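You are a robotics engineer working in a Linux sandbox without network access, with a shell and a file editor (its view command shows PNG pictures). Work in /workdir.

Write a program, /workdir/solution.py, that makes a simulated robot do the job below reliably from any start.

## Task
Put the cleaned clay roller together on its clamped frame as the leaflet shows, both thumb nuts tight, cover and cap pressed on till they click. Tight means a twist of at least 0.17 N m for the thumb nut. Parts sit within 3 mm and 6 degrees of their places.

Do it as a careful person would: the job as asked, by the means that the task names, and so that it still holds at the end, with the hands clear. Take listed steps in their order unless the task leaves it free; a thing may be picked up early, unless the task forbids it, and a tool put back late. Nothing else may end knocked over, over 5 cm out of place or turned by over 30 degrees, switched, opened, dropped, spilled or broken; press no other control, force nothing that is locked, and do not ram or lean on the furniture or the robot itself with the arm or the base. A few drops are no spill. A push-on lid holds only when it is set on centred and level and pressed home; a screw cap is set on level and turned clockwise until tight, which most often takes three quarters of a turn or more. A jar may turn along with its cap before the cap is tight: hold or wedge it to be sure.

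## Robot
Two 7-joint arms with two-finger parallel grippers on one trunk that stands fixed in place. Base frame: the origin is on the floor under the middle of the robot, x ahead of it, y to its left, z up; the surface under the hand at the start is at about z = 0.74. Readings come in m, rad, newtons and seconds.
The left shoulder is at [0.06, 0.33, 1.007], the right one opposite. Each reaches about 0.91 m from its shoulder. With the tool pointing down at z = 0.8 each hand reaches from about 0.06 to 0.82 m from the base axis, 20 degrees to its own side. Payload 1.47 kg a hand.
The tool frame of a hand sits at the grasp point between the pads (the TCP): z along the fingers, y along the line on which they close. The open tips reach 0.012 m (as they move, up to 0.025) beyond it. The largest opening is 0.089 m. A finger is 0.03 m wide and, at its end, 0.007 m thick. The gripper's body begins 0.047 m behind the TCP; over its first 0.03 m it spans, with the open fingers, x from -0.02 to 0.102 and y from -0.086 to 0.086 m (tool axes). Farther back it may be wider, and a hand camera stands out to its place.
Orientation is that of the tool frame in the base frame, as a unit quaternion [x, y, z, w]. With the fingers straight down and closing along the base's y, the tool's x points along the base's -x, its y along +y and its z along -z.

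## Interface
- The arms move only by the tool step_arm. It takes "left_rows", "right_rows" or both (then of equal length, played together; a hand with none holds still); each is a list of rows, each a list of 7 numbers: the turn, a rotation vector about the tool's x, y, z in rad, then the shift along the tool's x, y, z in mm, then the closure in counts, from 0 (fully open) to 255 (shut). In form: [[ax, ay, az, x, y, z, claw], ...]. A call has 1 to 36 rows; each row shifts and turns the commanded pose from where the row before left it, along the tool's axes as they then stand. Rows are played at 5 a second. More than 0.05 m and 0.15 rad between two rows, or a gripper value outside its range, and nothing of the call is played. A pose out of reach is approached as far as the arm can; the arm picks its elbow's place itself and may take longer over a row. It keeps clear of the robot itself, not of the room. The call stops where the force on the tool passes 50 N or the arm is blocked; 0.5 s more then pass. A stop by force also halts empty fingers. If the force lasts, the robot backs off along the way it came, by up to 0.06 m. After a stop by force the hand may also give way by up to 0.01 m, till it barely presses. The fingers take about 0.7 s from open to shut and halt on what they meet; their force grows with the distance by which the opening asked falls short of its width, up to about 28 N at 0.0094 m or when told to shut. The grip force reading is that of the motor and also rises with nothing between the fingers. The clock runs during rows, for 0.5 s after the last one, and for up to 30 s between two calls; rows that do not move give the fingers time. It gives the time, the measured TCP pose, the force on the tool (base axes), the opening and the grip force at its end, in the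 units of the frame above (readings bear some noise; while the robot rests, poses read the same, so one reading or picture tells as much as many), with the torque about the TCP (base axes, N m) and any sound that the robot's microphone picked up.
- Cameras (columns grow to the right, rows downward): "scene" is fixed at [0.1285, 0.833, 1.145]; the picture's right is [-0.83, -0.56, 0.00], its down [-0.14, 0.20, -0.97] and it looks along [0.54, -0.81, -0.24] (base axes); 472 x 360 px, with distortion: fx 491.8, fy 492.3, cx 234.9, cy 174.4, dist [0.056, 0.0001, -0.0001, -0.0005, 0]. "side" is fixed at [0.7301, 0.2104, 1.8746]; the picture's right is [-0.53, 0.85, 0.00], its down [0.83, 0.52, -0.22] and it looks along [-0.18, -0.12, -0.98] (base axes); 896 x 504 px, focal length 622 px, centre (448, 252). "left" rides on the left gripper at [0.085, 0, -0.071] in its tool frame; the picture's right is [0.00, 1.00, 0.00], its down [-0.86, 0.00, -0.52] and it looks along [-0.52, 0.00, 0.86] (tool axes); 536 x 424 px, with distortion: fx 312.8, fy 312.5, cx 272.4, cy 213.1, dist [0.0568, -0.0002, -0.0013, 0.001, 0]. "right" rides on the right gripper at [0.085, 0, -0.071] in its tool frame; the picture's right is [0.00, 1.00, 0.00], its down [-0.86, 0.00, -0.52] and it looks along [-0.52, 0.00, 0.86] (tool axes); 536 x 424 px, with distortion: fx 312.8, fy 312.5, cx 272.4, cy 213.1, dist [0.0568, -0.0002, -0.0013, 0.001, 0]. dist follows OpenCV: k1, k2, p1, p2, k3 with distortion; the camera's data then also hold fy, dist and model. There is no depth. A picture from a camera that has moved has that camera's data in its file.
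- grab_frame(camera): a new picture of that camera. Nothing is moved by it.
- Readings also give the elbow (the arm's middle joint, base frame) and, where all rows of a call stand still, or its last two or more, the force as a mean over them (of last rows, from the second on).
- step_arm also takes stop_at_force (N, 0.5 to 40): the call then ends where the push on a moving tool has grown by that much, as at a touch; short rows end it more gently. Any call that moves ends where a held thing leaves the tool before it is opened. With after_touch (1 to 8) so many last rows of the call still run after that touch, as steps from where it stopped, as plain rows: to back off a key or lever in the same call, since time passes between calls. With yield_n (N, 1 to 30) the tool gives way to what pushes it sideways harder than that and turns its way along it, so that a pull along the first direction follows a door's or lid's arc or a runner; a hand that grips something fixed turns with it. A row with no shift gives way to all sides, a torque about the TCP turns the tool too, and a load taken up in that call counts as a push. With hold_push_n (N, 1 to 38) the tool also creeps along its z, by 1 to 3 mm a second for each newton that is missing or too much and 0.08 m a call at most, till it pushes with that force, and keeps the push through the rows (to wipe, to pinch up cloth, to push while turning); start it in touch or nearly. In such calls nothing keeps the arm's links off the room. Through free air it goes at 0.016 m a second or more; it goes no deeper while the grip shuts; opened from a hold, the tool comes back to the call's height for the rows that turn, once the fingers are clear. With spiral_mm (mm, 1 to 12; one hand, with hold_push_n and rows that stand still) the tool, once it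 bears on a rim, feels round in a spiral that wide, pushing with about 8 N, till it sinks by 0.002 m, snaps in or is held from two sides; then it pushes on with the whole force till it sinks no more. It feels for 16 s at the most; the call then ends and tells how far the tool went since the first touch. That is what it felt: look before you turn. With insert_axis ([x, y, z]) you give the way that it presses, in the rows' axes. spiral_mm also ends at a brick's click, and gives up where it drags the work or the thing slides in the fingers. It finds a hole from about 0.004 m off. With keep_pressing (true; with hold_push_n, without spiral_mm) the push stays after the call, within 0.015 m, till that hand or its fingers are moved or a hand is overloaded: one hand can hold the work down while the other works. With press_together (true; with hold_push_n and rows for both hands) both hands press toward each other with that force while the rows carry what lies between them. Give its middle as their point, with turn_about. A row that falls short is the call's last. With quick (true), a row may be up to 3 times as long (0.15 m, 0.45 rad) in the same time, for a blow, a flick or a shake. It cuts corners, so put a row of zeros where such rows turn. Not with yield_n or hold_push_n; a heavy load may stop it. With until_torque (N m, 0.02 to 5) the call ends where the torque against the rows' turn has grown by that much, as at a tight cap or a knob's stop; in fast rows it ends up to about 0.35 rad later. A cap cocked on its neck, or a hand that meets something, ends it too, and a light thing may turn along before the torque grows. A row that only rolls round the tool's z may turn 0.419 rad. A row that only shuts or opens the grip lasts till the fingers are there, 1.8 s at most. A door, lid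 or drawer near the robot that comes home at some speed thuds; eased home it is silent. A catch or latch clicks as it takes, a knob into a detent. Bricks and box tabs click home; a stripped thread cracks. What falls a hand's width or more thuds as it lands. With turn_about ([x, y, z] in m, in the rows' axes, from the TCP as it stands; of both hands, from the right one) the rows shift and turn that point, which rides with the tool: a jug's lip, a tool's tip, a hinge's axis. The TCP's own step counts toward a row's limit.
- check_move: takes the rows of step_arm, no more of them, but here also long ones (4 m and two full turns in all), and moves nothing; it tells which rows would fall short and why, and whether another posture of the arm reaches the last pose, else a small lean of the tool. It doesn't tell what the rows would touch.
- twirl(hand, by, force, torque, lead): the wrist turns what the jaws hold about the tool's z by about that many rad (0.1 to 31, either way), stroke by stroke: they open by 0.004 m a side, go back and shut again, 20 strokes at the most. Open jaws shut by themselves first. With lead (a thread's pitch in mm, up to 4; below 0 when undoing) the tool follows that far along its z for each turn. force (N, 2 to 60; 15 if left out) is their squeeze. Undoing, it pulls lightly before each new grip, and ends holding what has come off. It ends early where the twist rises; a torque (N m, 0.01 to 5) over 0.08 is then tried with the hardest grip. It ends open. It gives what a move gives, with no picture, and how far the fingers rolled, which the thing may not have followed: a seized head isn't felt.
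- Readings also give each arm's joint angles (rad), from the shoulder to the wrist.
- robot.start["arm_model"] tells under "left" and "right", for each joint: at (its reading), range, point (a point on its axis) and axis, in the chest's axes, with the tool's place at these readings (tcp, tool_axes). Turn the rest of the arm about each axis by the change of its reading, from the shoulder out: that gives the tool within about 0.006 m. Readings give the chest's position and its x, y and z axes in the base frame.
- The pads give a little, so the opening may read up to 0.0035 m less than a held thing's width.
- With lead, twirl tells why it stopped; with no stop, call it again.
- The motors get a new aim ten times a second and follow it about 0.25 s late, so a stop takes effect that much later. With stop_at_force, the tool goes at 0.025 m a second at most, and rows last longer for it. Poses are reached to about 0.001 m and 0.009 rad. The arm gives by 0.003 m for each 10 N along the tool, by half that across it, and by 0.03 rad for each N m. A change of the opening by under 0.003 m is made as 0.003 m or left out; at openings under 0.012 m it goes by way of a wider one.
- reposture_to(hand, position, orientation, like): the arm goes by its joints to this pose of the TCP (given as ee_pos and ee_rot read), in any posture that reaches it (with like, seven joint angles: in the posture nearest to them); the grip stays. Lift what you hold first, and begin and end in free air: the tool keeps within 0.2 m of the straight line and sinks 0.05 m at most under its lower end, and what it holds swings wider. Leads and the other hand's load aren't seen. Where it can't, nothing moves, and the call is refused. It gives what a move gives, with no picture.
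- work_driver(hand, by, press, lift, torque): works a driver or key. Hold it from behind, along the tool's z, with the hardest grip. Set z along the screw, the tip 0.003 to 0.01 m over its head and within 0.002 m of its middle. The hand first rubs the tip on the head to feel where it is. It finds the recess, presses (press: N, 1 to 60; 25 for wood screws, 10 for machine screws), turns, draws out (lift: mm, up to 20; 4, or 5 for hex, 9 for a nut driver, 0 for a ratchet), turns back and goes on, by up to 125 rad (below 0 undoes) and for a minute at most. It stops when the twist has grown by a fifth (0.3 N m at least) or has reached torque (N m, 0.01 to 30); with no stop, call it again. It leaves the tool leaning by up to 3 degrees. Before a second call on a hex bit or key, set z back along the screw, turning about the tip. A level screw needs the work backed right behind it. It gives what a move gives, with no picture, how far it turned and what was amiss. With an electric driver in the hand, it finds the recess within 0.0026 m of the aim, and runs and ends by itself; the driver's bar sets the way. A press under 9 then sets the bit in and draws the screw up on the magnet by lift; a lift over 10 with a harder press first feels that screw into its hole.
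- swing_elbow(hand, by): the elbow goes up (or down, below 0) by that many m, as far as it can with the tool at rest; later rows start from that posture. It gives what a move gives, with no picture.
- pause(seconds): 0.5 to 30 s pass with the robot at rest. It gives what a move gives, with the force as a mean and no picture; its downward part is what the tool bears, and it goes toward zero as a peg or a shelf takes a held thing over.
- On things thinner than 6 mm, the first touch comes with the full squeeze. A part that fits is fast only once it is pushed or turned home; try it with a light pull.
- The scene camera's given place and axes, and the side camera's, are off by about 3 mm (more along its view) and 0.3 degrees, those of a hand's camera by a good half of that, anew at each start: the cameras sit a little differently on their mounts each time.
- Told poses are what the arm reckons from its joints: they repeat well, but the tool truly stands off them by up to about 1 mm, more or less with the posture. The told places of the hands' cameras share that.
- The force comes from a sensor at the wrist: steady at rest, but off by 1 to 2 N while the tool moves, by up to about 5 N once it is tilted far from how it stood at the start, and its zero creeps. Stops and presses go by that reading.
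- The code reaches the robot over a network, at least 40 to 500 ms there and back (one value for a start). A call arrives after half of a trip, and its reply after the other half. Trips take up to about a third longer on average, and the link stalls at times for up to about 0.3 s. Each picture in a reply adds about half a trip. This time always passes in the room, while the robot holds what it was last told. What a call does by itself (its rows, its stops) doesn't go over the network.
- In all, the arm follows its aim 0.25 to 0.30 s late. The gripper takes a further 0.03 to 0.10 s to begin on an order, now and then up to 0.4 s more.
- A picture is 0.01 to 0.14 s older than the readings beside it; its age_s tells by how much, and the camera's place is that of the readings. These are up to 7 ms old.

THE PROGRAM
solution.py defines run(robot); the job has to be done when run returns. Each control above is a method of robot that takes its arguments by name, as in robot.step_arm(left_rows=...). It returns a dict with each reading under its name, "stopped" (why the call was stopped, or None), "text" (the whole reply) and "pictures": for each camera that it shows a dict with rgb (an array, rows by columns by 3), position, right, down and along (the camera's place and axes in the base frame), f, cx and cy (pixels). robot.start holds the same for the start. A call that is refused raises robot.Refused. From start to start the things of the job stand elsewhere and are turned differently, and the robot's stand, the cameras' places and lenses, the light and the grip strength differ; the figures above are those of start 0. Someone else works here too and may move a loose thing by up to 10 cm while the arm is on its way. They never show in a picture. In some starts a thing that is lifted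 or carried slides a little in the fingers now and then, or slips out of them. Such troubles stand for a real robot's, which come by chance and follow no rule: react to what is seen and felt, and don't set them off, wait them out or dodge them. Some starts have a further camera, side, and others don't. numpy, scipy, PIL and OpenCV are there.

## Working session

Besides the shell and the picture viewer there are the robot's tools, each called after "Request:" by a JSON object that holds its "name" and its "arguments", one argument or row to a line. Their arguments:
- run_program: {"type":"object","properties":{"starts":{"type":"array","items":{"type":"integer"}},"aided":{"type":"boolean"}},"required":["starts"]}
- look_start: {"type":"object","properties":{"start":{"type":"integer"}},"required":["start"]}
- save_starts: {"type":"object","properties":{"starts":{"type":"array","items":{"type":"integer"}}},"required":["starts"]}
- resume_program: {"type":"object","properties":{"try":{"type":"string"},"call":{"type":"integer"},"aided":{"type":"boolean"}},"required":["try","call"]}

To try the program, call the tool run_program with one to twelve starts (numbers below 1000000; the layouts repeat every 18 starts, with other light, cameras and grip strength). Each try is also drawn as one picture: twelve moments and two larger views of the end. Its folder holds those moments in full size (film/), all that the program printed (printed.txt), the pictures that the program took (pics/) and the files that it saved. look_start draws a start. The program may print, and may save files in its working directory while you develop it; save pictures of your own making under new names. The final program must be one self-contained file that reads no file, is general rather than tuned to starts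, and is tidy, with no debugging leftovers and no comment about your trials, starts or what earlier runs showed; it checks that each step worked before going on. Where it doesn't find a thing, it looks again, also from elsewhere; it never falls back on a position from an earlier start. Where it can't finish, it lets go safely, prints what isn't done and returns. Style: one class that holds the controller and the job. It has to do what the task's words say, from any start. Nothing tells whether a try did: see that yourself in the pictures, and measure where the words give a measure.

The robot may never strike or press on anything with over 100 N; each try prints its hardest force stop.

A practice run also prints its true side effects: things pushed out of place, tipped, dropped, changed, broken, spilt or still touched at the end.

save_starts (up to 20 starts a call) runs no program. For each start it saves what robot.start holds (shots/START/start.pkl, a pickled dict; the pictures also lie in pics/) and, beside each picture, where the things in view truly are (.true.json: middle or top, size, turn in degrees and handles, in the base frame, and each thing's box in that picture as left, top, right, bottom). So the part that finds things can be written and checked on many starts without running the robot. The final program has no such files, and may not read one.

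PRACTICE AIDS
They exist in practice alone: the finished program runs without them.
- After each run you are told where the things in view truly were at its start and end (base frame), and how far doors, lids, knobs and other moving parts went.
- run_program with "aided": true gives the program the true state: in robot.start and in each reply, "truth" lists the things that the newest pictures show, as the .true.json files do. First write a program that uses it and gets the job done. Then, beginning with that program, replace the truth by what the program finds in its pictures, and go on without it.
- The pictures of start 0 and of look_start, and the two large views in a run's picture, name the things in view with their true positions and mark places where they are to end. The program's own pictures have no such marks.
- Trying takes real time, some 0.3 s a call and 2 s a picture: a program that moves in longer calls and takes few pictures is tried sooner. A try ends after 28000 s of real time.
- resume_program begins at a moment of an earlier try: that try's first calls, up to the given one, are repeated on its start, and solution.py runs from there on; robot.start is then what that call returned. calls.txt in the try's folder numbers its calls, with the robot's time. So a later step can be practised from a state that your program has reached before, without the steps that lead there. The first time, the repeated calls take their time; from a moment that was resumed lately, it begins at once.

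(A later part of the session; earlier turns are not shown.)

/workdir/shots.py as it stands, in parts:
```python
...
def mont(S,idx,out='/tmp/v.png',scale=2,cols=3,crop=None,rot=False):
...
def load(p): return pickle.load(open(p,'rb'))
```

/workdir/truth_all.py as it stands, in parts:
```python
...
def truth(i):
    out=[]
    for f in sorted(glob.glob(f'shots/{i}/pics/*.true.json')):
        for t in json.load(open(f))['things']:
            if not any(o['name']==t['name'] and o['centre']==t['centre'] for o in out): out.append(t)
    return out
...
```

```bash
cd /workdir && cat src/e_see.py dev.py dimfit.py
```

```text
# ---------------------------------------------------------------- pictures

def make_shot(picture, tool, opening, mount):
    """A hand camera's picture with its gradients and the poses of the tool and the camera."""
    smooth = cv2.GaussianBlur(np.asarray(picture['rgb'], np.float32), (0, 0), 0.7)
    level = cv2.GaussianBlur(smooth.mean(2), (0, 0), 2.0)[..., None] + 30
    slopes = [cv2.Scharr(smooth, -1, *order, scale=1 / 32) for order in ((1, 0), (0, 1))]
    lens = np.array([[picture['f'], 0, picture['cx']],
                     [0, picture.get('fy', picture['f']), picture['cy']], [0, 0, 1.0]])
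    return Record(rgb=smooth, slopes=slopes, level=level, tool=tool, pose=tool @ mount,
                  opening=opening, lens=lens, dist=np.array(picture.get('dist', [0] * 5), float))


def project(shot, points):
    local = (points - shot.pose[:3, 3]) @ shot.pose[:3, :3]
    depth = np.maximum(local[..., 2], 1.0)
    x, y = np.clip(local[..., 0] / depth, -3, 3), np.clip(local[..., 1] / depth, -3, 3)
    k1, k2, p1, p2, k3 = shot.dist
    r = x * x + y * y
    gain = 1 + r * (k1 + r * (k2 + r * k3))
    u = x * gain + 2 * p1 * x * y + p2 * (r + 2 * x * x)
    v = y * gain + 2 * p2 * x * y + p1 * (r + 2 * y * y)
    return np.stack([u, v], -1) * shot.lens.diagonal()[:2] + shot.lens[:2, 2]


def on_level(shot, pixels, z):
    """Where the rays through these pixels meet the level plane at height z."""
    flat = cv2.undistortPoints(np.array(pixels, float).reshape(-1, 1, 2), shot.lens, shot.dist)[:, 0]
    rays = np.c_[flat, np.ones(len(flat))] @ shot.pose[:3, :3].T
    return shot.pose[:3, 3] + rays * ((z - shot.pose[2, 3]) / np.minimum(rays[:, 2:], -1e-3))


def sample(image, pixels):
    flat = pixels.reshape(-1, 2).astype(np.float32)
    rows = np.resize(flat, (len(flat) // 1024 + 1, 1024, 2))
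    values = cv2.remap(image, rows, None, cv2.INTER_LINEAR, borderMode=cv2.BORDER_REPLICATE)
    return values.reshape(rows.shape[0] * 1024, -1)[:len(flat)].reshape(pixels.shape[:-1] + (-1,))


def in_view(shot, points, margin=0.5):
    """Which points lie in the picture and are not hidden by the fingers."""
    pixels = project(shot, points)
    seen = np.all((pixels > 3) & (pixels < np.array(shot.rgb.shape[1::-1]) - 4), 1)
    seen &= (points - shot.pose[:3, 3]) @ shot.pose[:3, 2] > 20
    to_tool = inverse(shot.tool)
    fingers = hand_boxes(shot.opening)[:-3] + np.array([[-margin], [margin]])
    seen[seen] = ~behind_boxes(fingers, apply(to_tool, shot.pose[:3, 3]), apply(to_tool, points[seen]))
    return seen


def hidden_by(model, pose, eye, points, start=0.6):
    """Which points the model, standing at this pose, hides from the eye."""
    to_model = inverse(pose)
    points = apply(to_model, points)
    rays = unit(apply(to_model, eye) - points)
    spans = (np.array([model.low, model.high])[:, None] - points) / np.where(rays == 0, 1e-9, rays)
    enter, leave = np.maximum(spans.min(0).max(1), start), spans.max(0).min(1)
    hidden = enter < leave
    steps = enter[hidden, None] + (leave - enter)[hidden, None] * np.linspace(0, 1, 36) ** 1.6
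    hidden[hidden] = inside(model.solids, points[hidden, None] + rays[hidden, None] * steps[..., None]).any(1)
    return hidden


def visible(shot, points, others):
    seen = in_view(shot, points)
    for model, pose in others:
        seen[seen] = ~hidden_by(model, pose, shot.pose[:3, 3], points[seen])
    return seen


def visible_edges(model, pose, shot, others=()):
    """Points and directions (model axes) of the edges in view, and which of them are outlines."""
    eye = apply(inverse(pose), shot.pose[:3, 3])
    facing = np.einsum('nkj,nj->nk', model.edges[:, 2:], eye - model.edges[:, 0]) > 0
    outline = facing[:, 0] != facing[:, 1]
    chosen = np.flatnonzero(outline | (model.sharp & facing[:, 0]))
    lifted = model.edges[chosen, 0] + 0.15 * (model.edges[chosen, 2] + model.edges[chosen, 3])
    chosen = chosen[visible(shot, apply(pose, lifted), [(model, pose), *others])]
    return model.edges[chosen, 0], model.edges[chosen, 1], outline[chosen]


def picture_normals(shot, points, directions):
    pixels = project(shot, points)
    along = unit(project(shot, points + 0.1 * directions) - pixels)
    return pixels, np.stack([along[..., 1], -along[..., 0]], -1)


def edge_strength(shot, pixels, normals):
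    """The colour gradient across an edge with these normals, less a share of that along it."""
    dx, dy = (sample(slope, pixels) for slope in shot.slopes)
    across = np.linalg.norm(dx * normals[..., :1] + dy * normals[..., 1:], axis=-1)
    along = np.linalg.norm(dy * normals[..., :1] - dx * normals[..., 1:], axis=-1)
    return np.maximum(across - 0.7 * along, 0)


def nearest_edges(shot, pixels, normals, reach):
    """For each pixel the offset, along its normal, of the likeliest edge, and its clearness (0 to 1)."""
    offsets = np.arange(-reach - 0.5, reach + 0.6, 0.5)
    strength = edge_strength(shot, pixels[:, None] + offsets[:, None] * normals[:, None], normals[:, None])
    before, here, after = strength[:, :-2], strength[:, 1:-1], strength[:, 2:]
    contrast = here / sample(shot.level, pixels)
    clearness = np.where((here >= before) & (here > after), contrast ** 2 / (contrast ** 2 + 0.04 ** 2), 0)
    best = np.argmax(clearness * np.exp(-0.8 * (offsets[1:-1] / reach) ** 2), 1)
    pick = np.arange(len(pixels)), best
    fine = 0.25 * (after - before)[pick] / np.maximum((2 * here - before - after)[pick], 1e-6)
    return offsets[1:-1][best] + np.clip(fine, -0.25, 0.25), clearness[pick]


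def fit(model, pose, shots, spread, reaches=(5, 3, 2, 1.5), axes=np.eye(3), others=(), pivot=None):
    """Aligns the model's edges with the pictures'. spread tells how far the given pose may be
    off along and about the axes. Returns the pose and the share of the edges that were seen."""
    basis = np.kron(np.eye(2), axes) * np.array(spread, float)
    centre = apply(pose, model.centre if pivot is None else pivot)
    state, support = np.zeros(6), 0.0
    for reach in reaches:
        current = nudged(pose, basis @ state, centre)
        slopes, offsets, weights, outlines = [], [], [], []
        for shot in shots:
            points, directions, outline = visible_edges(model, current, shot, others)
            if len(points) < 8:
                continue
            points = apply(current, points)
            pixels, normals = picture_normals(shot, points, directions @ current[:3, :3].T)
            offset, clearness = nearest_edges(shot, pixels, normals, reach)
            push = np.stack([np.sum((project(shot, points + 0.1 * axis) - pixels) * normals, 1) * 10
                             for axis in np.eye(3)], 1)
            lever = points - centre - (basis @ state)[:3]
            slopes.append(np.c_[push, np.radians(np.cross(lever, push))] @ basis)
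            offsets.append(offset)
            weights.append(clearness)
            outlines.append(outline)
        if not slopes:
            return pose, 0.0
        slopes, offsets, weights, outlines = map(np.concatenate, (slopes, offsets, weights, outlines))
        step = np.zeros(6)
        for scale in (reach, reach / 2, reach / 3, reach / 4):
            trust = weights / (1 + ((offsets - slopes @ step) / scale) ** 2) ** 2 * 400 / len(weights)
            step = np.linalg.solve(slopes.T @ (slopes * trust[:, None]) + np.eye(6),
                                   slopes.T @ (trust * offsets) - state)
        state += step
        support = np.average(weights * np.exp(-((offsets - slopes @ step) / 1.1) ** 2),
                             weights=np.where(outlines, 1.0, 0.5))
    return nudged(pose, basis @ state, centre), support


def finger_outline(opening):
    """Points and directions (tool axes) along the straight outlines of both fingers."""
    lines = [((16, 6.85, -4), (16, 6.85, -16)), ((15, 2.5, -1.15), (15, 6, -1.15)),
             ((11, 0.05, -0.95), (-11, 0.05, -0.95)), ((-14.65, 0.05, -5), (-14.65, 0.05, -34))]
    base = np.array([0, opening / 2, tip_reach(opening)])
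    points = np.concatenate([np.linspace(a, b, 16) + base for a, b in lines])
    directions = np.repeat([unit(np.subtract(b, a)) for a, b in lines], 16, axis=0)
    return (np.concatenate([points, points * (1, -1, 1)]),
            np.concatenate([directions, directions * (1, -1, 1)]))


def calibrate(shots):
    """The camera's true seat on the hand, from where the fingers show in its pictures."""
    spread = np.array([1.5, 1.5, 1.5, 0.15, 0.15, 0.15])
    outlines = [finger_outline(shot.opening) for shot in shots]

    def seat(state):
        return nudged(CAMERA_MOUNT, state * spread, CAMERA_MOUNT[:3, 3])

    def misfit(state, marks):
        camera = Record(pose=seat(state), lens=shots[0].lens, dist=shots[0].dist)
        return np.concatenate([np.sum((project(camera, points) - found) * normals, 1) * weight
                               for points, found, normals, weight in marks])

    state = np.zeros(6)
    for reach in (14, 9, 5, 3, 2):
        camera, marks = Record(pose=seat(state), lens=shots[0].lens, dist=shots[0].dist), []
        for shot, (points, directions) in zip(shots, outlines):
            pixels, normals = picture_normals(camera, points, directions)
            offsets, clearness = nearest_edges(shot, pixels, normals, reach)
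            found = pixels + offsets[:, None] * normals
            sides = [sample(shot.rgb, found + side * normals).max(1) for side in (-2.5, 2.5)]
            dark_on_light = np.minimum(*sides) < 0.6 * np.maximum(*sides)
            marks.append((points, found, normals, clearness * dark_on_light))
        state = least_squares(lambda x: np.r_[misfit(x, marks), x * np.sqrt(len(shots)) * 0.5], state,
                              loss='soft_l1' if reach > 5 else 'cauchy', f_scale=reach / 3).x
    return seat(state)
import glob,pickle,os
_here=os.path.dirname(os.path.abspath(__file__))
exec(''.join(open(f).read() for f in sorted(glob.glob(_here+'/src/*.py'))))
from PIL import Image, ImageDraw
from geo import tile
def told_cam(p):
    T=shift(*np.array(p['position'])*1000); T[:3,:3]=Rotation.from_matrix(np.array([p['right'],p['down'],p['along']]).T).as_matrix(); return T
def told_tool(st,h):
    T=shift(*np.array(st[h+'_ee_pos'])*1000); T[:3,:3]=Rotation.from_quat(st[h+'_ee_rot']).as_matrix(); return T
def loadshots(run,mounts=None):
    out=[]; P=pickle.load(open(f'{_here}/runs/{run}/shots.pkl','rb')); bias={}
    if mounts is None and os.path.exists(f'{_here}/runs/{run}/mounts.pkl'): mounts=pickle.load(open(f'{_here}/runs/{run}/mounts.pkl','rb'))
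    for h in ('left','right'):
        d=[told_cam(p)[:3,3]-(told_tool(p['st'],h)@CAMERA_MOUNT)[:3,3] for p in P if p['hand']==h]
        if d: bias[h]=np.median(d,0)
    for p in P:
        h=p['hand']; tool=shift(*-bias[h])@told_cam(p)@inverse(CAMERA_MOUNT)
        s=make_shot(p,tool,p['st'][h+'_opening']*1000,mounts[h] if mounts else CAMERA_MOUNT); s.hand=h; s.tag=p['tag']; s.raw=p['rgb']; s.st=p['st']; s.truth=p.get('truth'); out.append(s)
    return out
def overlay(shot,items,size=440,pad=1.15,gamma=0.75,label='',full=False,dots=True):
    pts=[]
    for model,pose in items:
        p,d,o=visible_edges(model,pose,shot,[(m,q) for m,q in items if q is not pose]); pts.append((project(shot,apply(pose,p)),o))
    allp=np.concatenate([p for p,_ in pts]) if pts else np.zeros((0,2))
    if full or len(allp)==0: c=np.array([268,212]); half=268
    else: c=(allp.min(0)+allp.max(0))/2; half=max((allp.max(0)-allp.min(0)).max()/2*pad+4,20)
    k=size/(2*half); A=np.array([[k,0,size/2-k*c[0]],[0,k,size/2-k*c[1]]])
    raw=shot.raw if hasattr(shot,'raw') else shot.rgb
    im=cv2.warpAffine((255*(raw/255.)**gamma).astype(np.uint8),A,(size,size),flags=cv2.INTER_CUBIC)
    if dots:
      for p,o in pts:
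        for q,oo in zip(p@A[:,:2].T+A[:,2],o): cv2.circle(im,(int(q[0]*16),int(q[1]*16)),12,(0,255,0) if oo else (0,160,255),-1,cv2.LINE_AA,4)
    cv2.putText(im,label,(3,12),0,0.42,(255,255,0),1,cv2.LINE_AA)
    return im
from dev import *
from scipy.spatial import cKDTree
np.set_printoptions(precision=2,suppress=True,linewidth=170)
def raw_edges(solids,sp): return np.concatenate([edges_of(b,sp) for b in solids])
def dim_slopes(make,dims,free,pts,dirs,sp):
    """displacement of the model points per unit of each dimension"""
    out=[]
    for k in free:
        d=dict(dims); d[k]+=0.02; E=raw_edges(make(d),sp)
        _,i=cKDTree(np.c_[E[:,0],2*np.abs(E[:,1])]).query(np.c_[pts,2*np.abs(dirs)])
        v=E[i,0]-pts; v-=E[i,1]*np.sum(v*E[i,1],1,keepdims=True); v/=0.02; v[np.linalg.norm(v,axis=1)>60]=0; out.append(v)
    return np.stack(out,-1) if out else np.zeros((len(pts),3,0))
def pushes(shot,P,pix,nrm): return np.stack([np.sum((project(shot,P+0.1*a)-pix)*nrm,1)*10 for a in np.eye(3)],1)
def fit_dims(make,dims,free,groups,sp=1.0,reaches=(4,3,2,1.5,1.5,1.5),prior=1.0,shot_sigma=0.3):
    """groups: list of [pose,spread,shots]; each shot may shift a little"""
    d0=dict(dims); dims=dict(dims); st=[np.zeros(6) for g in groups]; nd=len(free)
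    for g in groups:
        for s in g[2]: s.off=np.zeros(3); s.base=s.pose.copy()
    ns=sum(len(g[2]) for g in groups); N=nd+6*len(groups)+3*ns
    for reach in reaches:
        m=build(make(dims),sp); H=np.zeros((N,N)); b=np.zeros(N); k=0; sup=[]
        for gi,(T0,spread,shots) in enumerate(groups):
            c=apply(T0,m.centre*0); T=nudged(T0,st[gi],c); ig=nd+6*gi
            for s in shots:
                io=nd+6*len(groups)+3*k; k+=1
                p,d,o=visible_edges(m,T,s); P=apply(T,p); pix,nrm=picture_normals(s,P,d@T[:3,:3].T)
                H[io:io+3,io:io+3]+=np.eye(3)/shot_sigma**2; b[io:io+3]-=s.off/shot_sigma**2
                if len(p)<8: continue
                off,cl=nearest_edges(s,pix,nrm,reach); pu=pushes(s,P,pix,nrm)
                J=np.zeros((len(p),N)); J[:,:nd]=np.einsum('ni,nik->nk',pu@T[:3,:3],dim_slopes(make,dims,free,p,d,sp))
                J[:,ig:ig+3]=pu; J[:,ig+3:ig+6]=np.radians(np.cross(P-c,pu)); J[:,io:io+3]=-pu
                w=cl/(1+(off/(reach/2))**2)**2*400/len(p); H+=J.T@(J*w[:,None]); b+=J.T@(w*off); sup.append(np.mean(cl*np.exp(-(off/1.1)**2)))
            sg=np.maximum(np.array(spread,float),1e-3); H[ig:ig+6,ig:ig+6]+=np.diag(1/sg**2); b[ig:ig+6]-=st[gi]/sg**2
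        H[:nd,:nd]+=np.eye(nd)/prior**2; b[:nd]-=np.array([dims[k]-d0[k] for k in free])/prior**2
        x=np.linalg.solve(H,b); k=0
        for i,key in enumerate(free): dims[key]+=x[i]
        for gi,g in enumerate(groups):
            st[gi]+=x[nd+6*gi:nd+6*gi+6]
            for s in g[2]:
                io=nd+6*len(groups)+3*k; k+=1; s.off+=x[io:io+3]; s.pose=shift(*s.off)@s.base
    sd=np.sqrt(np.diag(np.linalg.inv(H)))
    print(' '.join(f'{k}={dims[k]:.2f}({sd[i]:.2f})' for i,k in enumerate(free))); print('support',np.array(sup))
    return dims,[nudged(g[0],st[i],g[0][:3,3]) for i,g in enumerate(groups)],build(make(dims),sp)
def plate_outline(d):
    L,W,w,r=d['L'],d['W'],d['w'],d['r']
    a=oblong(L,W,r); b=oblong(L,w,r)
    return np.concatenate([a[:7],[(d['u1'],W/2),(d['u0'],w/2)],b[7:21],[(d['u0'],-w/2),(d['u1'],-W/2)],a[21:]])
def frame(d):
    S=[slab(oblong(d['BL'],d['BW']),0,d['BH'],'wood'),slab(plate_outline(d),d['BH'],d['H'],'green')]
    for s in (1,-1):
        S+=[turned([(d['br'],d['H']-12),(d['br'],d['H'])],None,(d['bu'],s*d['bv'])),
            slab(oblong(d['cl'],d['cw']),d['BH'],d['ch'],'black',(s*d['cu'],0)),
            solid(ring(6,30),[(d['hr'],d['ch']),(d['hr'],d['hh'])],'steel',(s*d['hu'],0))]
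    S+=[turned([(d['rr'],d['H']),(d['rr'],d['rh']-3),(d['rr']-1.5,d['rh'])],'steel',(d['r1u'],d['r1v'])),turned([(d['rr'],d['H']),(d['rr'],d['rh']-3),(d['rr']-1.5,d['rh'])],'steel',(d['r2u'],d['r2v']))]
    return S
FD=dict(L=150,W=66,w=54,r=7,u0=16,u1=28,BL=236,BW=118,BH=12,H=30,br=7.8,bu=52,bv=12.5,cl=34,cw=20,ch=34,cu=89,hr=6.3,hh=38.5,hu=93,rr=4,rh=165,r1u=-56,r1v=-13.5,r2u=-3,r2v=13)
```

```bash
cd /workdir && cat base0.py truth_all.py shots.py show.py mont.py && cat shots/0/*.true.json | head -c 6000
```

```text
import numpy as np, cv2, pickle
from scipy.spatial.transform import Rotation as Rot
def down(yaw=0.0,pitch=0.0):
    return Rot.from_euler('z',yaw)*Rot.from_euler('y',-pitch)*Rot.from_quat([0,1,0,0])
CAM=np.array([0.085,0,-0.071]); ALONG=np.array([-0.52,0,0.854])
class C:
    def __init__(s,robot):
        s.r=robot; s.st=dict(robot.start); s.claw={'left':0,'right':0}; s.shots=[]
    def pose(s,h): return np.array(s.st[h+'_ee_pos']),Rot.from_quat(s.st[h+'_ee_rot'])
    def rows(s,h,p,R,step=0.035,n=None):
        p0,R0=s.pose(h)
        rv=(R0.inv()*R).as_rotvec(); d=np.array(p)-p0
        n=n or int(max(1,np.ceil(np.linalg.norm(d)/step),np.ceil(np.linalg.norm(rv)/0.12)))
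        rows=[]
        for k in range(n):
            Rk=R0*Rot.from_rotvec(rv*k/n)
            rows.append([*map(float,rv/n),*map(float,Rk.inv().apply(d/n)*1000),s.claw[h]])
        return rows
    def do(s,h,rows,**k):
        o=s.r.step_arm(**{h+'_rows':rows},**k); s.st.update(o); return o
    def go(s,h,p,R=None,step=0.035,**k):
        R=R if R is not None else s.pose(h)[1]
        o=s.do(h,s.rows(h,p,R,step),**k)
        print('go',h,np.round(p,4),'->',o[h+'_ee_pos'],np.round((s.pose(h)[1].inv()*R).as_rotvec(),4),o['stopped'],o['clock'],o[h+'_ft_force'],o[h+'_opening'])
        s.extra(o)
        return o
    def extra(s,o):
        for l in o['text'].split('\n'):
            if not l.startswith(('left_','right_','chest','clock','left joints','right joints')): print('    |',l)
    def grip(s,h,c):
        s.claw[h]=c; o=s.do(h,[[0,0,0,0,0,0,c]]); print('grip',h,c,o[h+'_opening'],o[h+'_finger_force'],o[h+'_ft_force'],o['clock']); s.extra(o); return o
    def snap(s,h,tag=''):
        o=s.r.grab_frame(camera=h); p=dict(o['pictures'][h]); p['tag']=tag; p['hand']=h
        p['st']={k:v for k,v in s.st.items() if k not in('pictures','text','truth')}; p['truth']=o.get('truth')
        s.shots.append(p); print('snap',len(s.shots)-1,h,tag); return p
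    def look(s,h,t,d,yaw=0,pitch=0,tag=''):
        R=down(yaw,pitch); p=np.array(t)-R.apply(CAM+ALONG*d)
        s.go(h,p,R); return s.snap(h,tag)
    def save(s): pickle.dump(s.shots,open('shots.pkl','wb'))
    def tr(s,name):
        return [t for t in s.r.start['truth'] if t['name']==name]
def tip(w): return (-30+np.sqrt(3025-((w*1000-17.8)/2)**2))/1000
def cnt(w): return int(np.clip(round((0.0888-w)/0.00035),0,255))
def repo(c,h,p,R,like=None):
    k={} if like is None else {'like':list(map(float,like))}
    o=c.r.reposture_to(hand=h,position=list(map(float,p)),orientation=list(map(float,R.as_quat())),**k); c.st.update(o)
    print('repo',h,o[h+'_ee_pos'],o[h+'_joint angles'],o['clock']); c.extra(o)
import json,glob
def truth(i):
    out=[]
    for f in sorted(glob.glob(f'shots/{i}/pics/*.true.json')):
        for t in json.load(open(f))['things']:
            if not any(o['name']==t['name'] and o['centre']==t['centre'] for o in out): out.append(t)
    return out
if __name__=='__main__':
    from collections import defaultdict
    D=defaultdict(list)
    for i in range(18):
        for t in truth(i): D[t['name']].append((i,t))
    for n,l in D.items():
        print(n,l[0][1]['size'])
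        print('   ',' '.join(f"{i}:({t['centre'][0]:.2f},{t['centre'][1]:.2f},{t['foot_top_z'][0]:.3f}|{t['yaw']:.0f}{'|T'+str(t['tilt']) if t['tilt'] else ''})" for i,t in l))
import pickle,sys,numpy as np
from PIL import Image, ImageDraw
def mont(S,idx,out='/tmp/v.png',scale=2,cols=3,crop=None,rot=False):
    ims=[]
    for i in idx:
        im=Image.fromarray(S[i]['rgb'])
        if crop: im=im.crop(crop)
        if rot: im=im.rotate(180)
        im=im.resize((int(im.width*scale),int(im.height*scale)),Image.BICUBIC)
        ImageDraw.Draw(im).text((4,4),f"{i} {S[i].get('tag','')}",fill=(255,255,0)); ims.append(im)
    w=max(i.width for i in ims);h=max(i.height for i in ims); cols=min(cols,len(ims))
    M=Image.new('RGB',(w*cols,h*((len(ims)+cols-1)//cols)))
    for k,im in enumerate(ims): M.paste(im,((k%cols)*w,(k//cols)*h))
    M.save(out)
def load(p): return pickle.load(open(p,'rb'))
import sys
from PIL import Image, ImageDraw
def show(files,out,scale=2,cols=2,rot=True,crop=None):
    ims=[]
    for f in files:
        im=Image.open(f).convert('RGB')
        if crop: im=im.crop(crop)
        if rot: im=im.rotate(180)
        im=im.resize((int(im.width*scale),int(im.height*scale)),Image.BICUBIC)
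        ImageDraw.Draw(im).text((4,4),f.split('/')[-1],fill=(255,255,0))
        ims.append(im)
    w=max(i.width for i in ims);h=max(i.height for i in ims)
    cols=min(cols,len(ims))
    M=Image.new('RGB',(w*cols,h*((len(ims)+cols-1)//cols)))
    for k,im in enumerate(ims): M.paste(im,((k%cols)*w,(k//cols)*h))
    M.save(out)
if __name__=='__main__':
    import argparse
    a=argparse.ArgumentParser(); a.add_argument('f',nargs='+'); a.add_argument('-o',default='/tmp/v.png'); a.add_argument('-s',type=float,default=1); a.add_argument('-c',type=int,default=3); a.add_argument('-r',action='store_true'); a.add_argument('--crop',type=int,nargs=4)
    a=a.parse_args(); show(a.f,a.o,a.s,a.c,a.r,a.crop)
import pickle,sys,numpy as np
from PIL import Image, ImageDraw
def load(i): return pickle.load(open(f'shots/{i}/start.pkl','rb'))
if __name__=='__main__':
    for cam in ['side','scene']:
        for part in range(2):
            ims=[]
            for i in range(part*9,part*9+9):
                d=load(i)
                if cam in d['pictures']:
                    im=Image.fromarray(d['pictures'][cam]['rgb'])
                    ImageDraw.Draw(im).text((5,5),str(i),fill=(255,255,0))
                    ims.append(im)
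            w=max(i.width for i in ims);h=max(i.height for i in ims)
            M=Image.new('RGB',(w*3,h*3))
            for k,im in enumerate(ims): M.paste(im,((k%3)*w,(k//3)*h))
            if M.width>2000: M=M.resize((2000,int(M.height*2000/M.width)),Image.LANCZOS)
            M.save(f'/tmp/m_{cam}{part}.png')
    for i in range(18):
        d=load(i); print(i,d['left_ee_pos'],d['right_ee_pos'],d['chest position'],{c:(p['rgb'].shape[:2],p['f'],np.round(p['position'],2).tolist()) for c,p in d['pictures'].items()})cat: 'shots/0/*.true.json': No such file or directory
```

```bash
cd /workdir && cat geo.py && python3 -c "
from truth_all import truth
for t in truth(0): print(t)
import pickle
d=pickle.load(open('shots/0/start.pkl','rb'))
print(d.keys()); print(d['arm_model']); print(d['text'])
" && cat runs/007_start0/printed.txt | tail -5; ls runs/007_start0
```

```text
import numpy as np, cv2
from PIL import Image, ImageDraw
class Cam:
    def __init__(s,p):
        s.rgb=p['rgb']; s.t=np.array(p['position'],float)
        R=np.array([p['right'],p['down'],p['along']],float).T
        u,_,v=np.linalg.svd(R); s.R=u@v
        s.K=np.array([[p['f'],0,p['cx']],[0,p.get('fy',p['f']),p['cy']],[0,0,1.]]); s.d=np.array(p.get('dist',np.zeros(5)),float)
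    def proj(s,P):
        P=np.asarray(P,float); q=(P.reshape(-1,3)-s.t)@s.R
        x=q[:,0]/q[:,2]; y=q[:,1]/q[:,2]; r=x*x+y*y; k1,k2,p1,p2,k3=s.d
        g=1+k1*r+k2*r*r+k3*r**3
        u=x*g+2*p1*x*y+p2*(r+2*x*x); v=y*g+p1*(r+2*y*y)+2*p2*x*y
        return np.stack([u*s.K[0,0]+s.K[0,2],v*s.K[1,1]+s.K[1,2]],-1).reshape(P.shape[:-1]+(2,))
    def ray(s,uv):
        n=cv2.undistortPoints(np.asarray(uv,float).reshape(-1,1,2),s.K,s.d).reshape(-1,2)
        d=np.c_[n,np.ones(len(n))]@s.R.T
        return d/np.linalg.norm(d,axis=1,keepdims=True)
    def onz(s,uv,z):
        d=s.ray(uv); return s.t+d*((z-s.t[2])/d[:,2])[:,None]
def ortho(cam,o,ex,ey,xr,yr,res):
    xs=np.arange(xr[0],xr[1],res); ys=np.arange(yr[1],yr[0],-res)
    P=np.array(o)+xs[None,:,None]*np.array(ex)+ys[:,None,None]*np.array(ey)
    uv=cam.proj(P).astype(np.float32)
    return cv2.remap(cam.rgb,uv[...,0],uv[...,1],cv2.INTER_CUBIC)
def grid(img,xr,yr,res,step=0.01,gain=1.0,label=''):
    im=Image.fromarray(np.clip(img*gain,0,255).astype(np.uint8)); d=ImageDraw.Draw(im,'RGBA')
    for k in range(int(np.ceil(xr[0]/step)),int(xr[1]/step)+1):
        x=(k*step-xr[0])/res; d.line([(x,0),(x,im.height)],fill=(0,255,255,60)); d.text((x+1,1),f'{k*step*1000:.0f}',fill=(255,255,0))
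    for k in range(int(np.ceil(yr[0]/step)),int(yr[1]/step)+1):
        y=(yr[1]-k*step)/res; d.line([(0,y),(im.width,y)],fill=(0,255,255,60)); d.text((1,y+1),f'{k*step*1000:.0f}',fill=(255,255,0))
    d.text((30,14),label,fill=(255,255,255))
    return im
def tile(ims,cols,out='/tmp/v.png'):
    ims=[Image.fromarray(i) if isinstance(i,np.ndarray) else i for i in ims]
    w=max(i.width for i in ims);h=max(i.height for i in ims); cols=min(cols,len(ims))
    M=Image.new('RGB',(w*cols,h*((len(ims)+cols-1)//cols)))
    for k,im in enumerate(ims): M.paste(im,((k%cols)*w,(k//cols)*h))
    M.save(out)
def tri(cams,uvs):
    A=np.zeros((3,3));b=np.zeros(3)
    for c,uv in zip(cams,uvs):
        d=c.ray(uv)[0]; M=np.eye(3)-np.outer(d,d); A+=M; b+=M@c.t
    P=np.linalg.solve(A,b)
    return P,[np.round(c.proj(P)-uv,1).tolist() for c,uv in zip(cams,uvs)]
{'name': 'roller bush', 'centre': [0.552, 0.102, 0.76], 'size': [0.019, 0.019, 0.017], 'yaw': -6.0, 'tilt': 0, 'foot_top_z': [0.752, 0.769], 'box': [160, 219, 175, 236]}
{'name': 'long roller', 'centre': [0.681, 0.303, 0.83], 'size': [0.022, 0.022, 0.167], 'yaw': -87.0, 'tilt': 0, 'foot_top_z': [0.746, 0.913], 'box': [298, 288, 320, 386]}
{'name': 'roller gear', 'centre': [0.441, -0.059, 0.748], 'size': [0.029, 0.029, 0.016], 'yaw': 142.0, 'tilt': 0, 'foot_top_z': [0.74, 0.756], 'box': [11, 134, 40, 158]}
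{'name': 'roller bush', 'centre': [0.591, 0.176, 0.748], 'size': [0.019, 0.019, 0.017], 'yaw': -121.0, 'tilt': 0, 'foot_top_z': [0.74, 0.757], 'box': [216, 237, 230, 252]}
{'name': 'short roller', 'centre': [0.677, 0.37, 0.818], 'size': [0.022, 0.022, 0.144], 'yaw': -87.0, 'tilt': 0, 'foot_top_z': [0.746, 0.89], 'box': [338, 286, 369, 367]}
{'name': 'roller gear', 'centre': [0.376, 0.053, 0.748], 'size': [0.029, 0.029, 0.016], 'yaw': 137.0, 'tilt': 0, 'foot_top_z': [0.74, 0.756], 'box': [88, 80, 118, 107]}
{'name': 'spacer tube', 'centre': [0.673, 0.437, 0.815], 'size': [0.015, 0.015, 0.109], 'yaw': -87.0, 'tilt': 0, 'foot_top_z': [0.761, 0.87], 'box': [383, 286, 395, 308]}
{'name': 'spacer tube', 'centre': [0.573, 0.431, 0.815], 'size': [0.015, 0.015, 0.109], 'yaw': -87.0, 'tilt': 0, 'foot_top_z': [0.761, 0.87], 'box': [391, 235, 419, 268]}
{'name': 'roller side plate', 'centre': [0.806, -0.219, 0.746], 'size': [0.152, 0.066, 0.012], 'yaw': 154.0, 'tilt': 0, 'foot_top_z': [0.74, 0.752], 'box': [-7, 305, 42, 369]}
{'name': 'roller hand crank', 'centre': [0.637, -0.121, 0.761], 'size': [0.073, 0.019, 0.043], 'yaw': -136.0, 'tilt': 0, 'foot_top_z': [0.74, 0.783], 'box': [-4, 251, 62, 284]}
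{'name': 'thumb nut', 'centre': [0.516, -0.161, 0.748], 'size': [0.024, 0.024, 0.016], 'yaw': -40.0, 'tilt': 0, 'foot_top_z': [0.74, 0.756]}
{'name': 'thumb nut', 'centre': [0.693, 0.131, 0.748], 'size': [0.024, 0.024, 0.016], 'yaw': 160.0, 'tilt': 0, 'foot_top_z': [0.74, 0.756], 'box': [194, 285, 210, 301]}
{'name': 'gear cover', 'centre': [0.431, -0.361, 0.75], 'size': [0.037, 0.062, 0.021], 'yaw': -80.0, 'tilt': 0, 'foot_top_z': [0.74, 0.761]}
{'name': 'shaft cap', 'centre': [0.481, -0.219, 0.748], 'size': [0.018, 0.018, 0.017], 'yaw': -44.0, 'tilt': 0, 'foot_top_z': [0.74, 0.757]}
{'name': 'roller parts board', 'centre': [0.627, 0.365, 0.76], 'size': [0.195, 0.16, 0.041], 'yaw': -87.0, 'tilt': 0, 'foot_top_z': [0.74, 0.781], 'box': [281, 214, 420, 306]}
dict_keys(['stopped', 'text', 'clock', 'left_ee_pos', 'left_ee_rot', 'left_ft_force', 'left_wrist_torque', 'left_opening', 'left_finger_force', 'left_joint angles', 'left_elbow', 'right_ee_pos', 'right_ee_rot', 'right_ft_force', 'right_wrist_torque', 'right_opening', 'right_finger_force', 'right_joint angles', 'right_elbow', 'chest position', 'chest axes', 'pictures', 'arm_model'])
{'left': {'at': [1.31807, -0.74473, -0.74805, 2.18812, -0.48031, 1.5495, -2.41205], 'range': [[-3.05433, 3.05433], [-2.02458, 2.05949], [-3.05433, 3.05433], [-0.05236, 3.15905], [-3.05433, 3.05433], [-1.65806, 3.10669], [-3.05433, 3.05433]], 'point': [[0.06, 0.33, 0.0], [0.06, 0.33, 0.0], [0.0103, 0.5223, 0.2154], [0.052, 0.5038, 0.2415], [0.3321, 0.3011, 0.3032], [0.3321, 0.3011, 0.3032], [0.3888, 0.2505, 0.2063]], 'axis': [[0.0, 0.0, -1.0], [0.9682, 0.2501, 0.0], [0.1695, -0.6562, -0.7353], [0.5847, 0.6676, -0.461], [-0.745, 0.6667, 0.0206], [0.6669, 0.7452, 0.0011], [-0.0012, -0.0004, 1.0]], 'slides': [False, False, False, False, False,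 False, False], 'tcp': [0.389, 0.2505, 0.0565], 'tool_axes': [[-1.0, 0.0004, -0.0012], [0.0004, 1.0, 0.0004], [0.0012, 0.0004, -1.0]]}, 'right': {'at': [0.79151, -0.24906, -0.12339, 1.89822, -0.0274, 1.49226, -2.46877], 'range': [[-3.05433, 3.05433], [-2.02458, 2.05949], [-3.05433, 3.05433], [-0.05236, 3.15905], [-3.05433, 3.05433], [-1.65806, 3.10669], [-3.05433, 3.05433]], 'point': [[0.06, -0.33, 0.0], [0.06, -0.33, 0.0], [0.0092, -0.3814, 0.284], [0.0493, -0.35, 0.2968], [0.3223, -0.1348, 0.3466], [0.3223, -0.1348, 0.3466], [0.3814, -0.0872, 0.2495]], 'axis': [[0.0, 0.0, 1.0], [-0.7114, 0.7028, 0.0], [-0.1732, -0.1753, 0.9691], [-0.6222, 0.7823, 0.0303], [0.7786, 0.6224, -0.0801], [-0.6242, 0.7813, 0.0031], [-0.0033, 0.0013, -1.0]], 'slides': [False, False, False, False, False, False, False], 'tcp': [0.3809, -0.087, 0.0997], 'tool_axes': [[-1.0, -0.0013, 0.0033], [-0.0012, 1.0, 0.0014], [-0.0033, 0.0013, -1.0]]}}
clock: 0.0
left_ee_pos: [0.3887, 0.2505, 1.0636]
left_ee_rot: [0.0, 1.0, 0.0, 0.001]
left_ft_force: [0.0, 0.0, 0.0]
left_wrist_torque: [0.0, 0.0, 0.0]
left_opening: 0.0888
left_finger_force: 0.1
left_joint angles: [1.318, -0.745, -0.749, 2.189, -0.48, 1.55, -2.412]
left_elbow: [0.0519, 0.5041, 1.249]
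right_ee_pos: [0.3809, -0.0872, 1.1067]
right_ee_rot: [-0.001, 1.0, 0.001, -0.002]
right_ft_force: [0.0, 0.0, 0.0]
right_wrist_torque: [0.0, 0.0, 0.0]
right_opening: 0.0888
right_finger_force: 0.0
right_joint angles: [0.791, -0.25, -0.124, 1.899, -0.028, 1.492, -2.468]
right_elbow: [0.049, -0.3501, 1.304]
chest position: [-0.0, -0.0001, 1.0071]
chest axes: [[1.0, -0.0002, 0.0], [0.0002, 1.0, 0.0], [0.0, 0.0, 1.0]]
step [0, 0, -0.5] [0.4946, 0.049, 0.9673] [0.0, 1.0, 0.001, 0.001] [1.082, 0.389, -0.445, 1.573, 0.175, 1.215, -2.536]
step [0, 0, 0] [0.4946, 0.049, 0.9673] [0.0, 1.0, 0.001, 0.001] [1.082, 0.389, -0.445, 1.573, 0.175, 1.215, -2.536]
go right [ 0.35 -0.4   1.1 ] -> [0.3486, -0.3979, 1.1017] [0. 0. 0.] None 145.9 [0.0, 0.1, 0.1] 0.0888
{'stopped': None, 'text': 'left hand would fall short: row 1 (row 1: joint 7 at its end (1 is at the shoulder); short by 0.266 m and 0.0 rad; no clear posture reaches the last pose from here)', 'left hand would fall short': 'row 1 (row 1: joint 7 at its end (1 is at the shoulder); short by 0.266 m and 0.0 rad; no clear posture reaches the last pose from here)', 'truth': [{'name': 'roller bush', 'centre': [0.552, 0.102, 0.76], 'size': [0.019, 0.019, 0.017], 'yaw': -6.0, 'tilt': 0, 'foot_top_z': [0.752, 0.769]}, {'name': 'long roller', 'centre': [0.681, 0.303, 0.83], 'size': [0.022, 0.022, 0.167], 'yaw': -87.0, 'tilt': 0, 'foot_top_z': [0.746, 0.913]}, {'name': 'roller gear', 'centre': [0.441, -0.059, 0.748], 'size': [0.029, 0.029, 0.016], 'yaw': 142.0, 'tilt': 0, 'foot_top_z': [0.74, 0.756]}, {'name': 'roller bush', 'centre': [0.591, 0.176, 0.748], 'size': [0.019, 0.019, 0.017], 'yaw': -121.0, 'tilt': 0, 'foot_top_z': [0.74, 0.757]}, {'name': 'short roller', 'centre': [0.677, 0.37, 0.818], 'size': [0.022, 0.022, 0.144], 'yaw': -87.0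, 'tilt': 0, 'foot_top_z': [0.746, 0.89]}, {'name': 'roller gear', 'centre': [0.376, 0.053, 0.748], 'size': [0.029, 0.029, 0.016], 'yaw': 137.0, 'tilt': 0, 'foot_top_z': [0.74, 0.756]}, {'name': 'spacer tube', 'centre': [0.673, 0.437, 0.815], 'size': [0.015, 0.015, 0.109], 'yaw': -87.0, 'tilt': 0, 'foot_top_z': [0.761, 0.87]}, {'name': 'spacer tube', 'centre': [0.573, 0.431, 0.815], 'size': [0.015, 0.015, 0.109], 'yaw': -87.0, 'tilt': 0, 'foot_top_z': [0.761, 0.87]}, {'name': 'roller side plate', 'centre': [0.806, -0.219, 0.746], 'size': [0.152, 0.066, 0.012], 'yaw': 154.0, 'tilt': 0, 'foot_top_z': [0.74, 0.752]}, {'name': 'roller hand crank', 'centre': [0.637, -0.121, 0.761], 'size': [0.073, 0.019, 0.043], 'yaw': -136.0, 'tilt': 0, 'foot_top_z': [0.74, 0.783]}, {'name': 'thumb nut', 'centre': [0.516, -0.161, 0.748], 'size': [0.024, 0.024, 0.016], 'yaw': -40.0, 'tilt': 0, 'foot_top_z': [0.74, 0.756]}, {'name': 'thumb nut', 'centre': [0.693, 0.131, 0.748], 'size': [0.024, 0.024, 0.016], 'yaw': 160.0, 'tilt': 0, 'foot_top_z': [0.74, 0.756]}, {'name': 'gear cover', 'centre': [0.431, -0.361, 0.75], 'size': [0.037, 0.062, 0.021], 'yaw': -80.0, 'tilt': 0, 'foot_top_z': [0.74, 0.761]}, {'name': 'shaft cap', 'centre': [0.481, -0.219, 0.748], 'size': [0.018, 0.018, 0.017], 'yaw': -44.0, 'tilt': 0, 'foot_top_z': [0.74, 0.757]}, {'name': 'roller parts board', 'centre': [0.627, 0.365, 0.76], 'size': [0.195, 0.16, 0.041], 'yaw': -87.0, 'tilt': 0, 'foot_top_z': [0.74, 0.781]}], 'pictures': {}}
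{'stopped': None, 'text': 'every row is in reach', 'every row is in reach': '', 'pictures': {}}
calls.txt
film
film.png
pics
printed.txt
shots.pkl
solution.py
```

View /workdir/start0/pics/000_side.png

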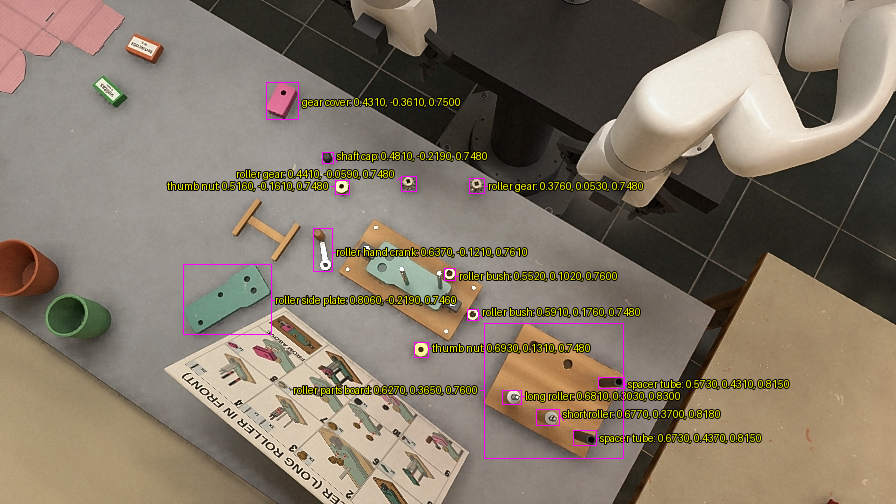

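View /workdir/start0/pics/000_scene.png

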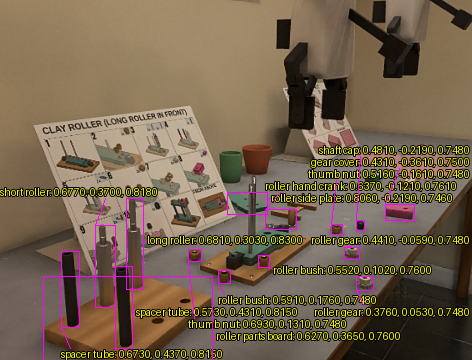

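```bash
cd /workdir && python3 -c "
from shots import *
S=load('runs/003_start0/shots.pkl')
mont(S,[0,1,2,3,4,5,6,7,8,9,10,11],'/tmp/v.png',scale=0.9,cols=4)
mont(S,[12,13,14,15,16,17,18,19,28,29,30,31],'/tmp/v2.png',scale=0.9,cols=4)
"
```

```text
(no output)
```

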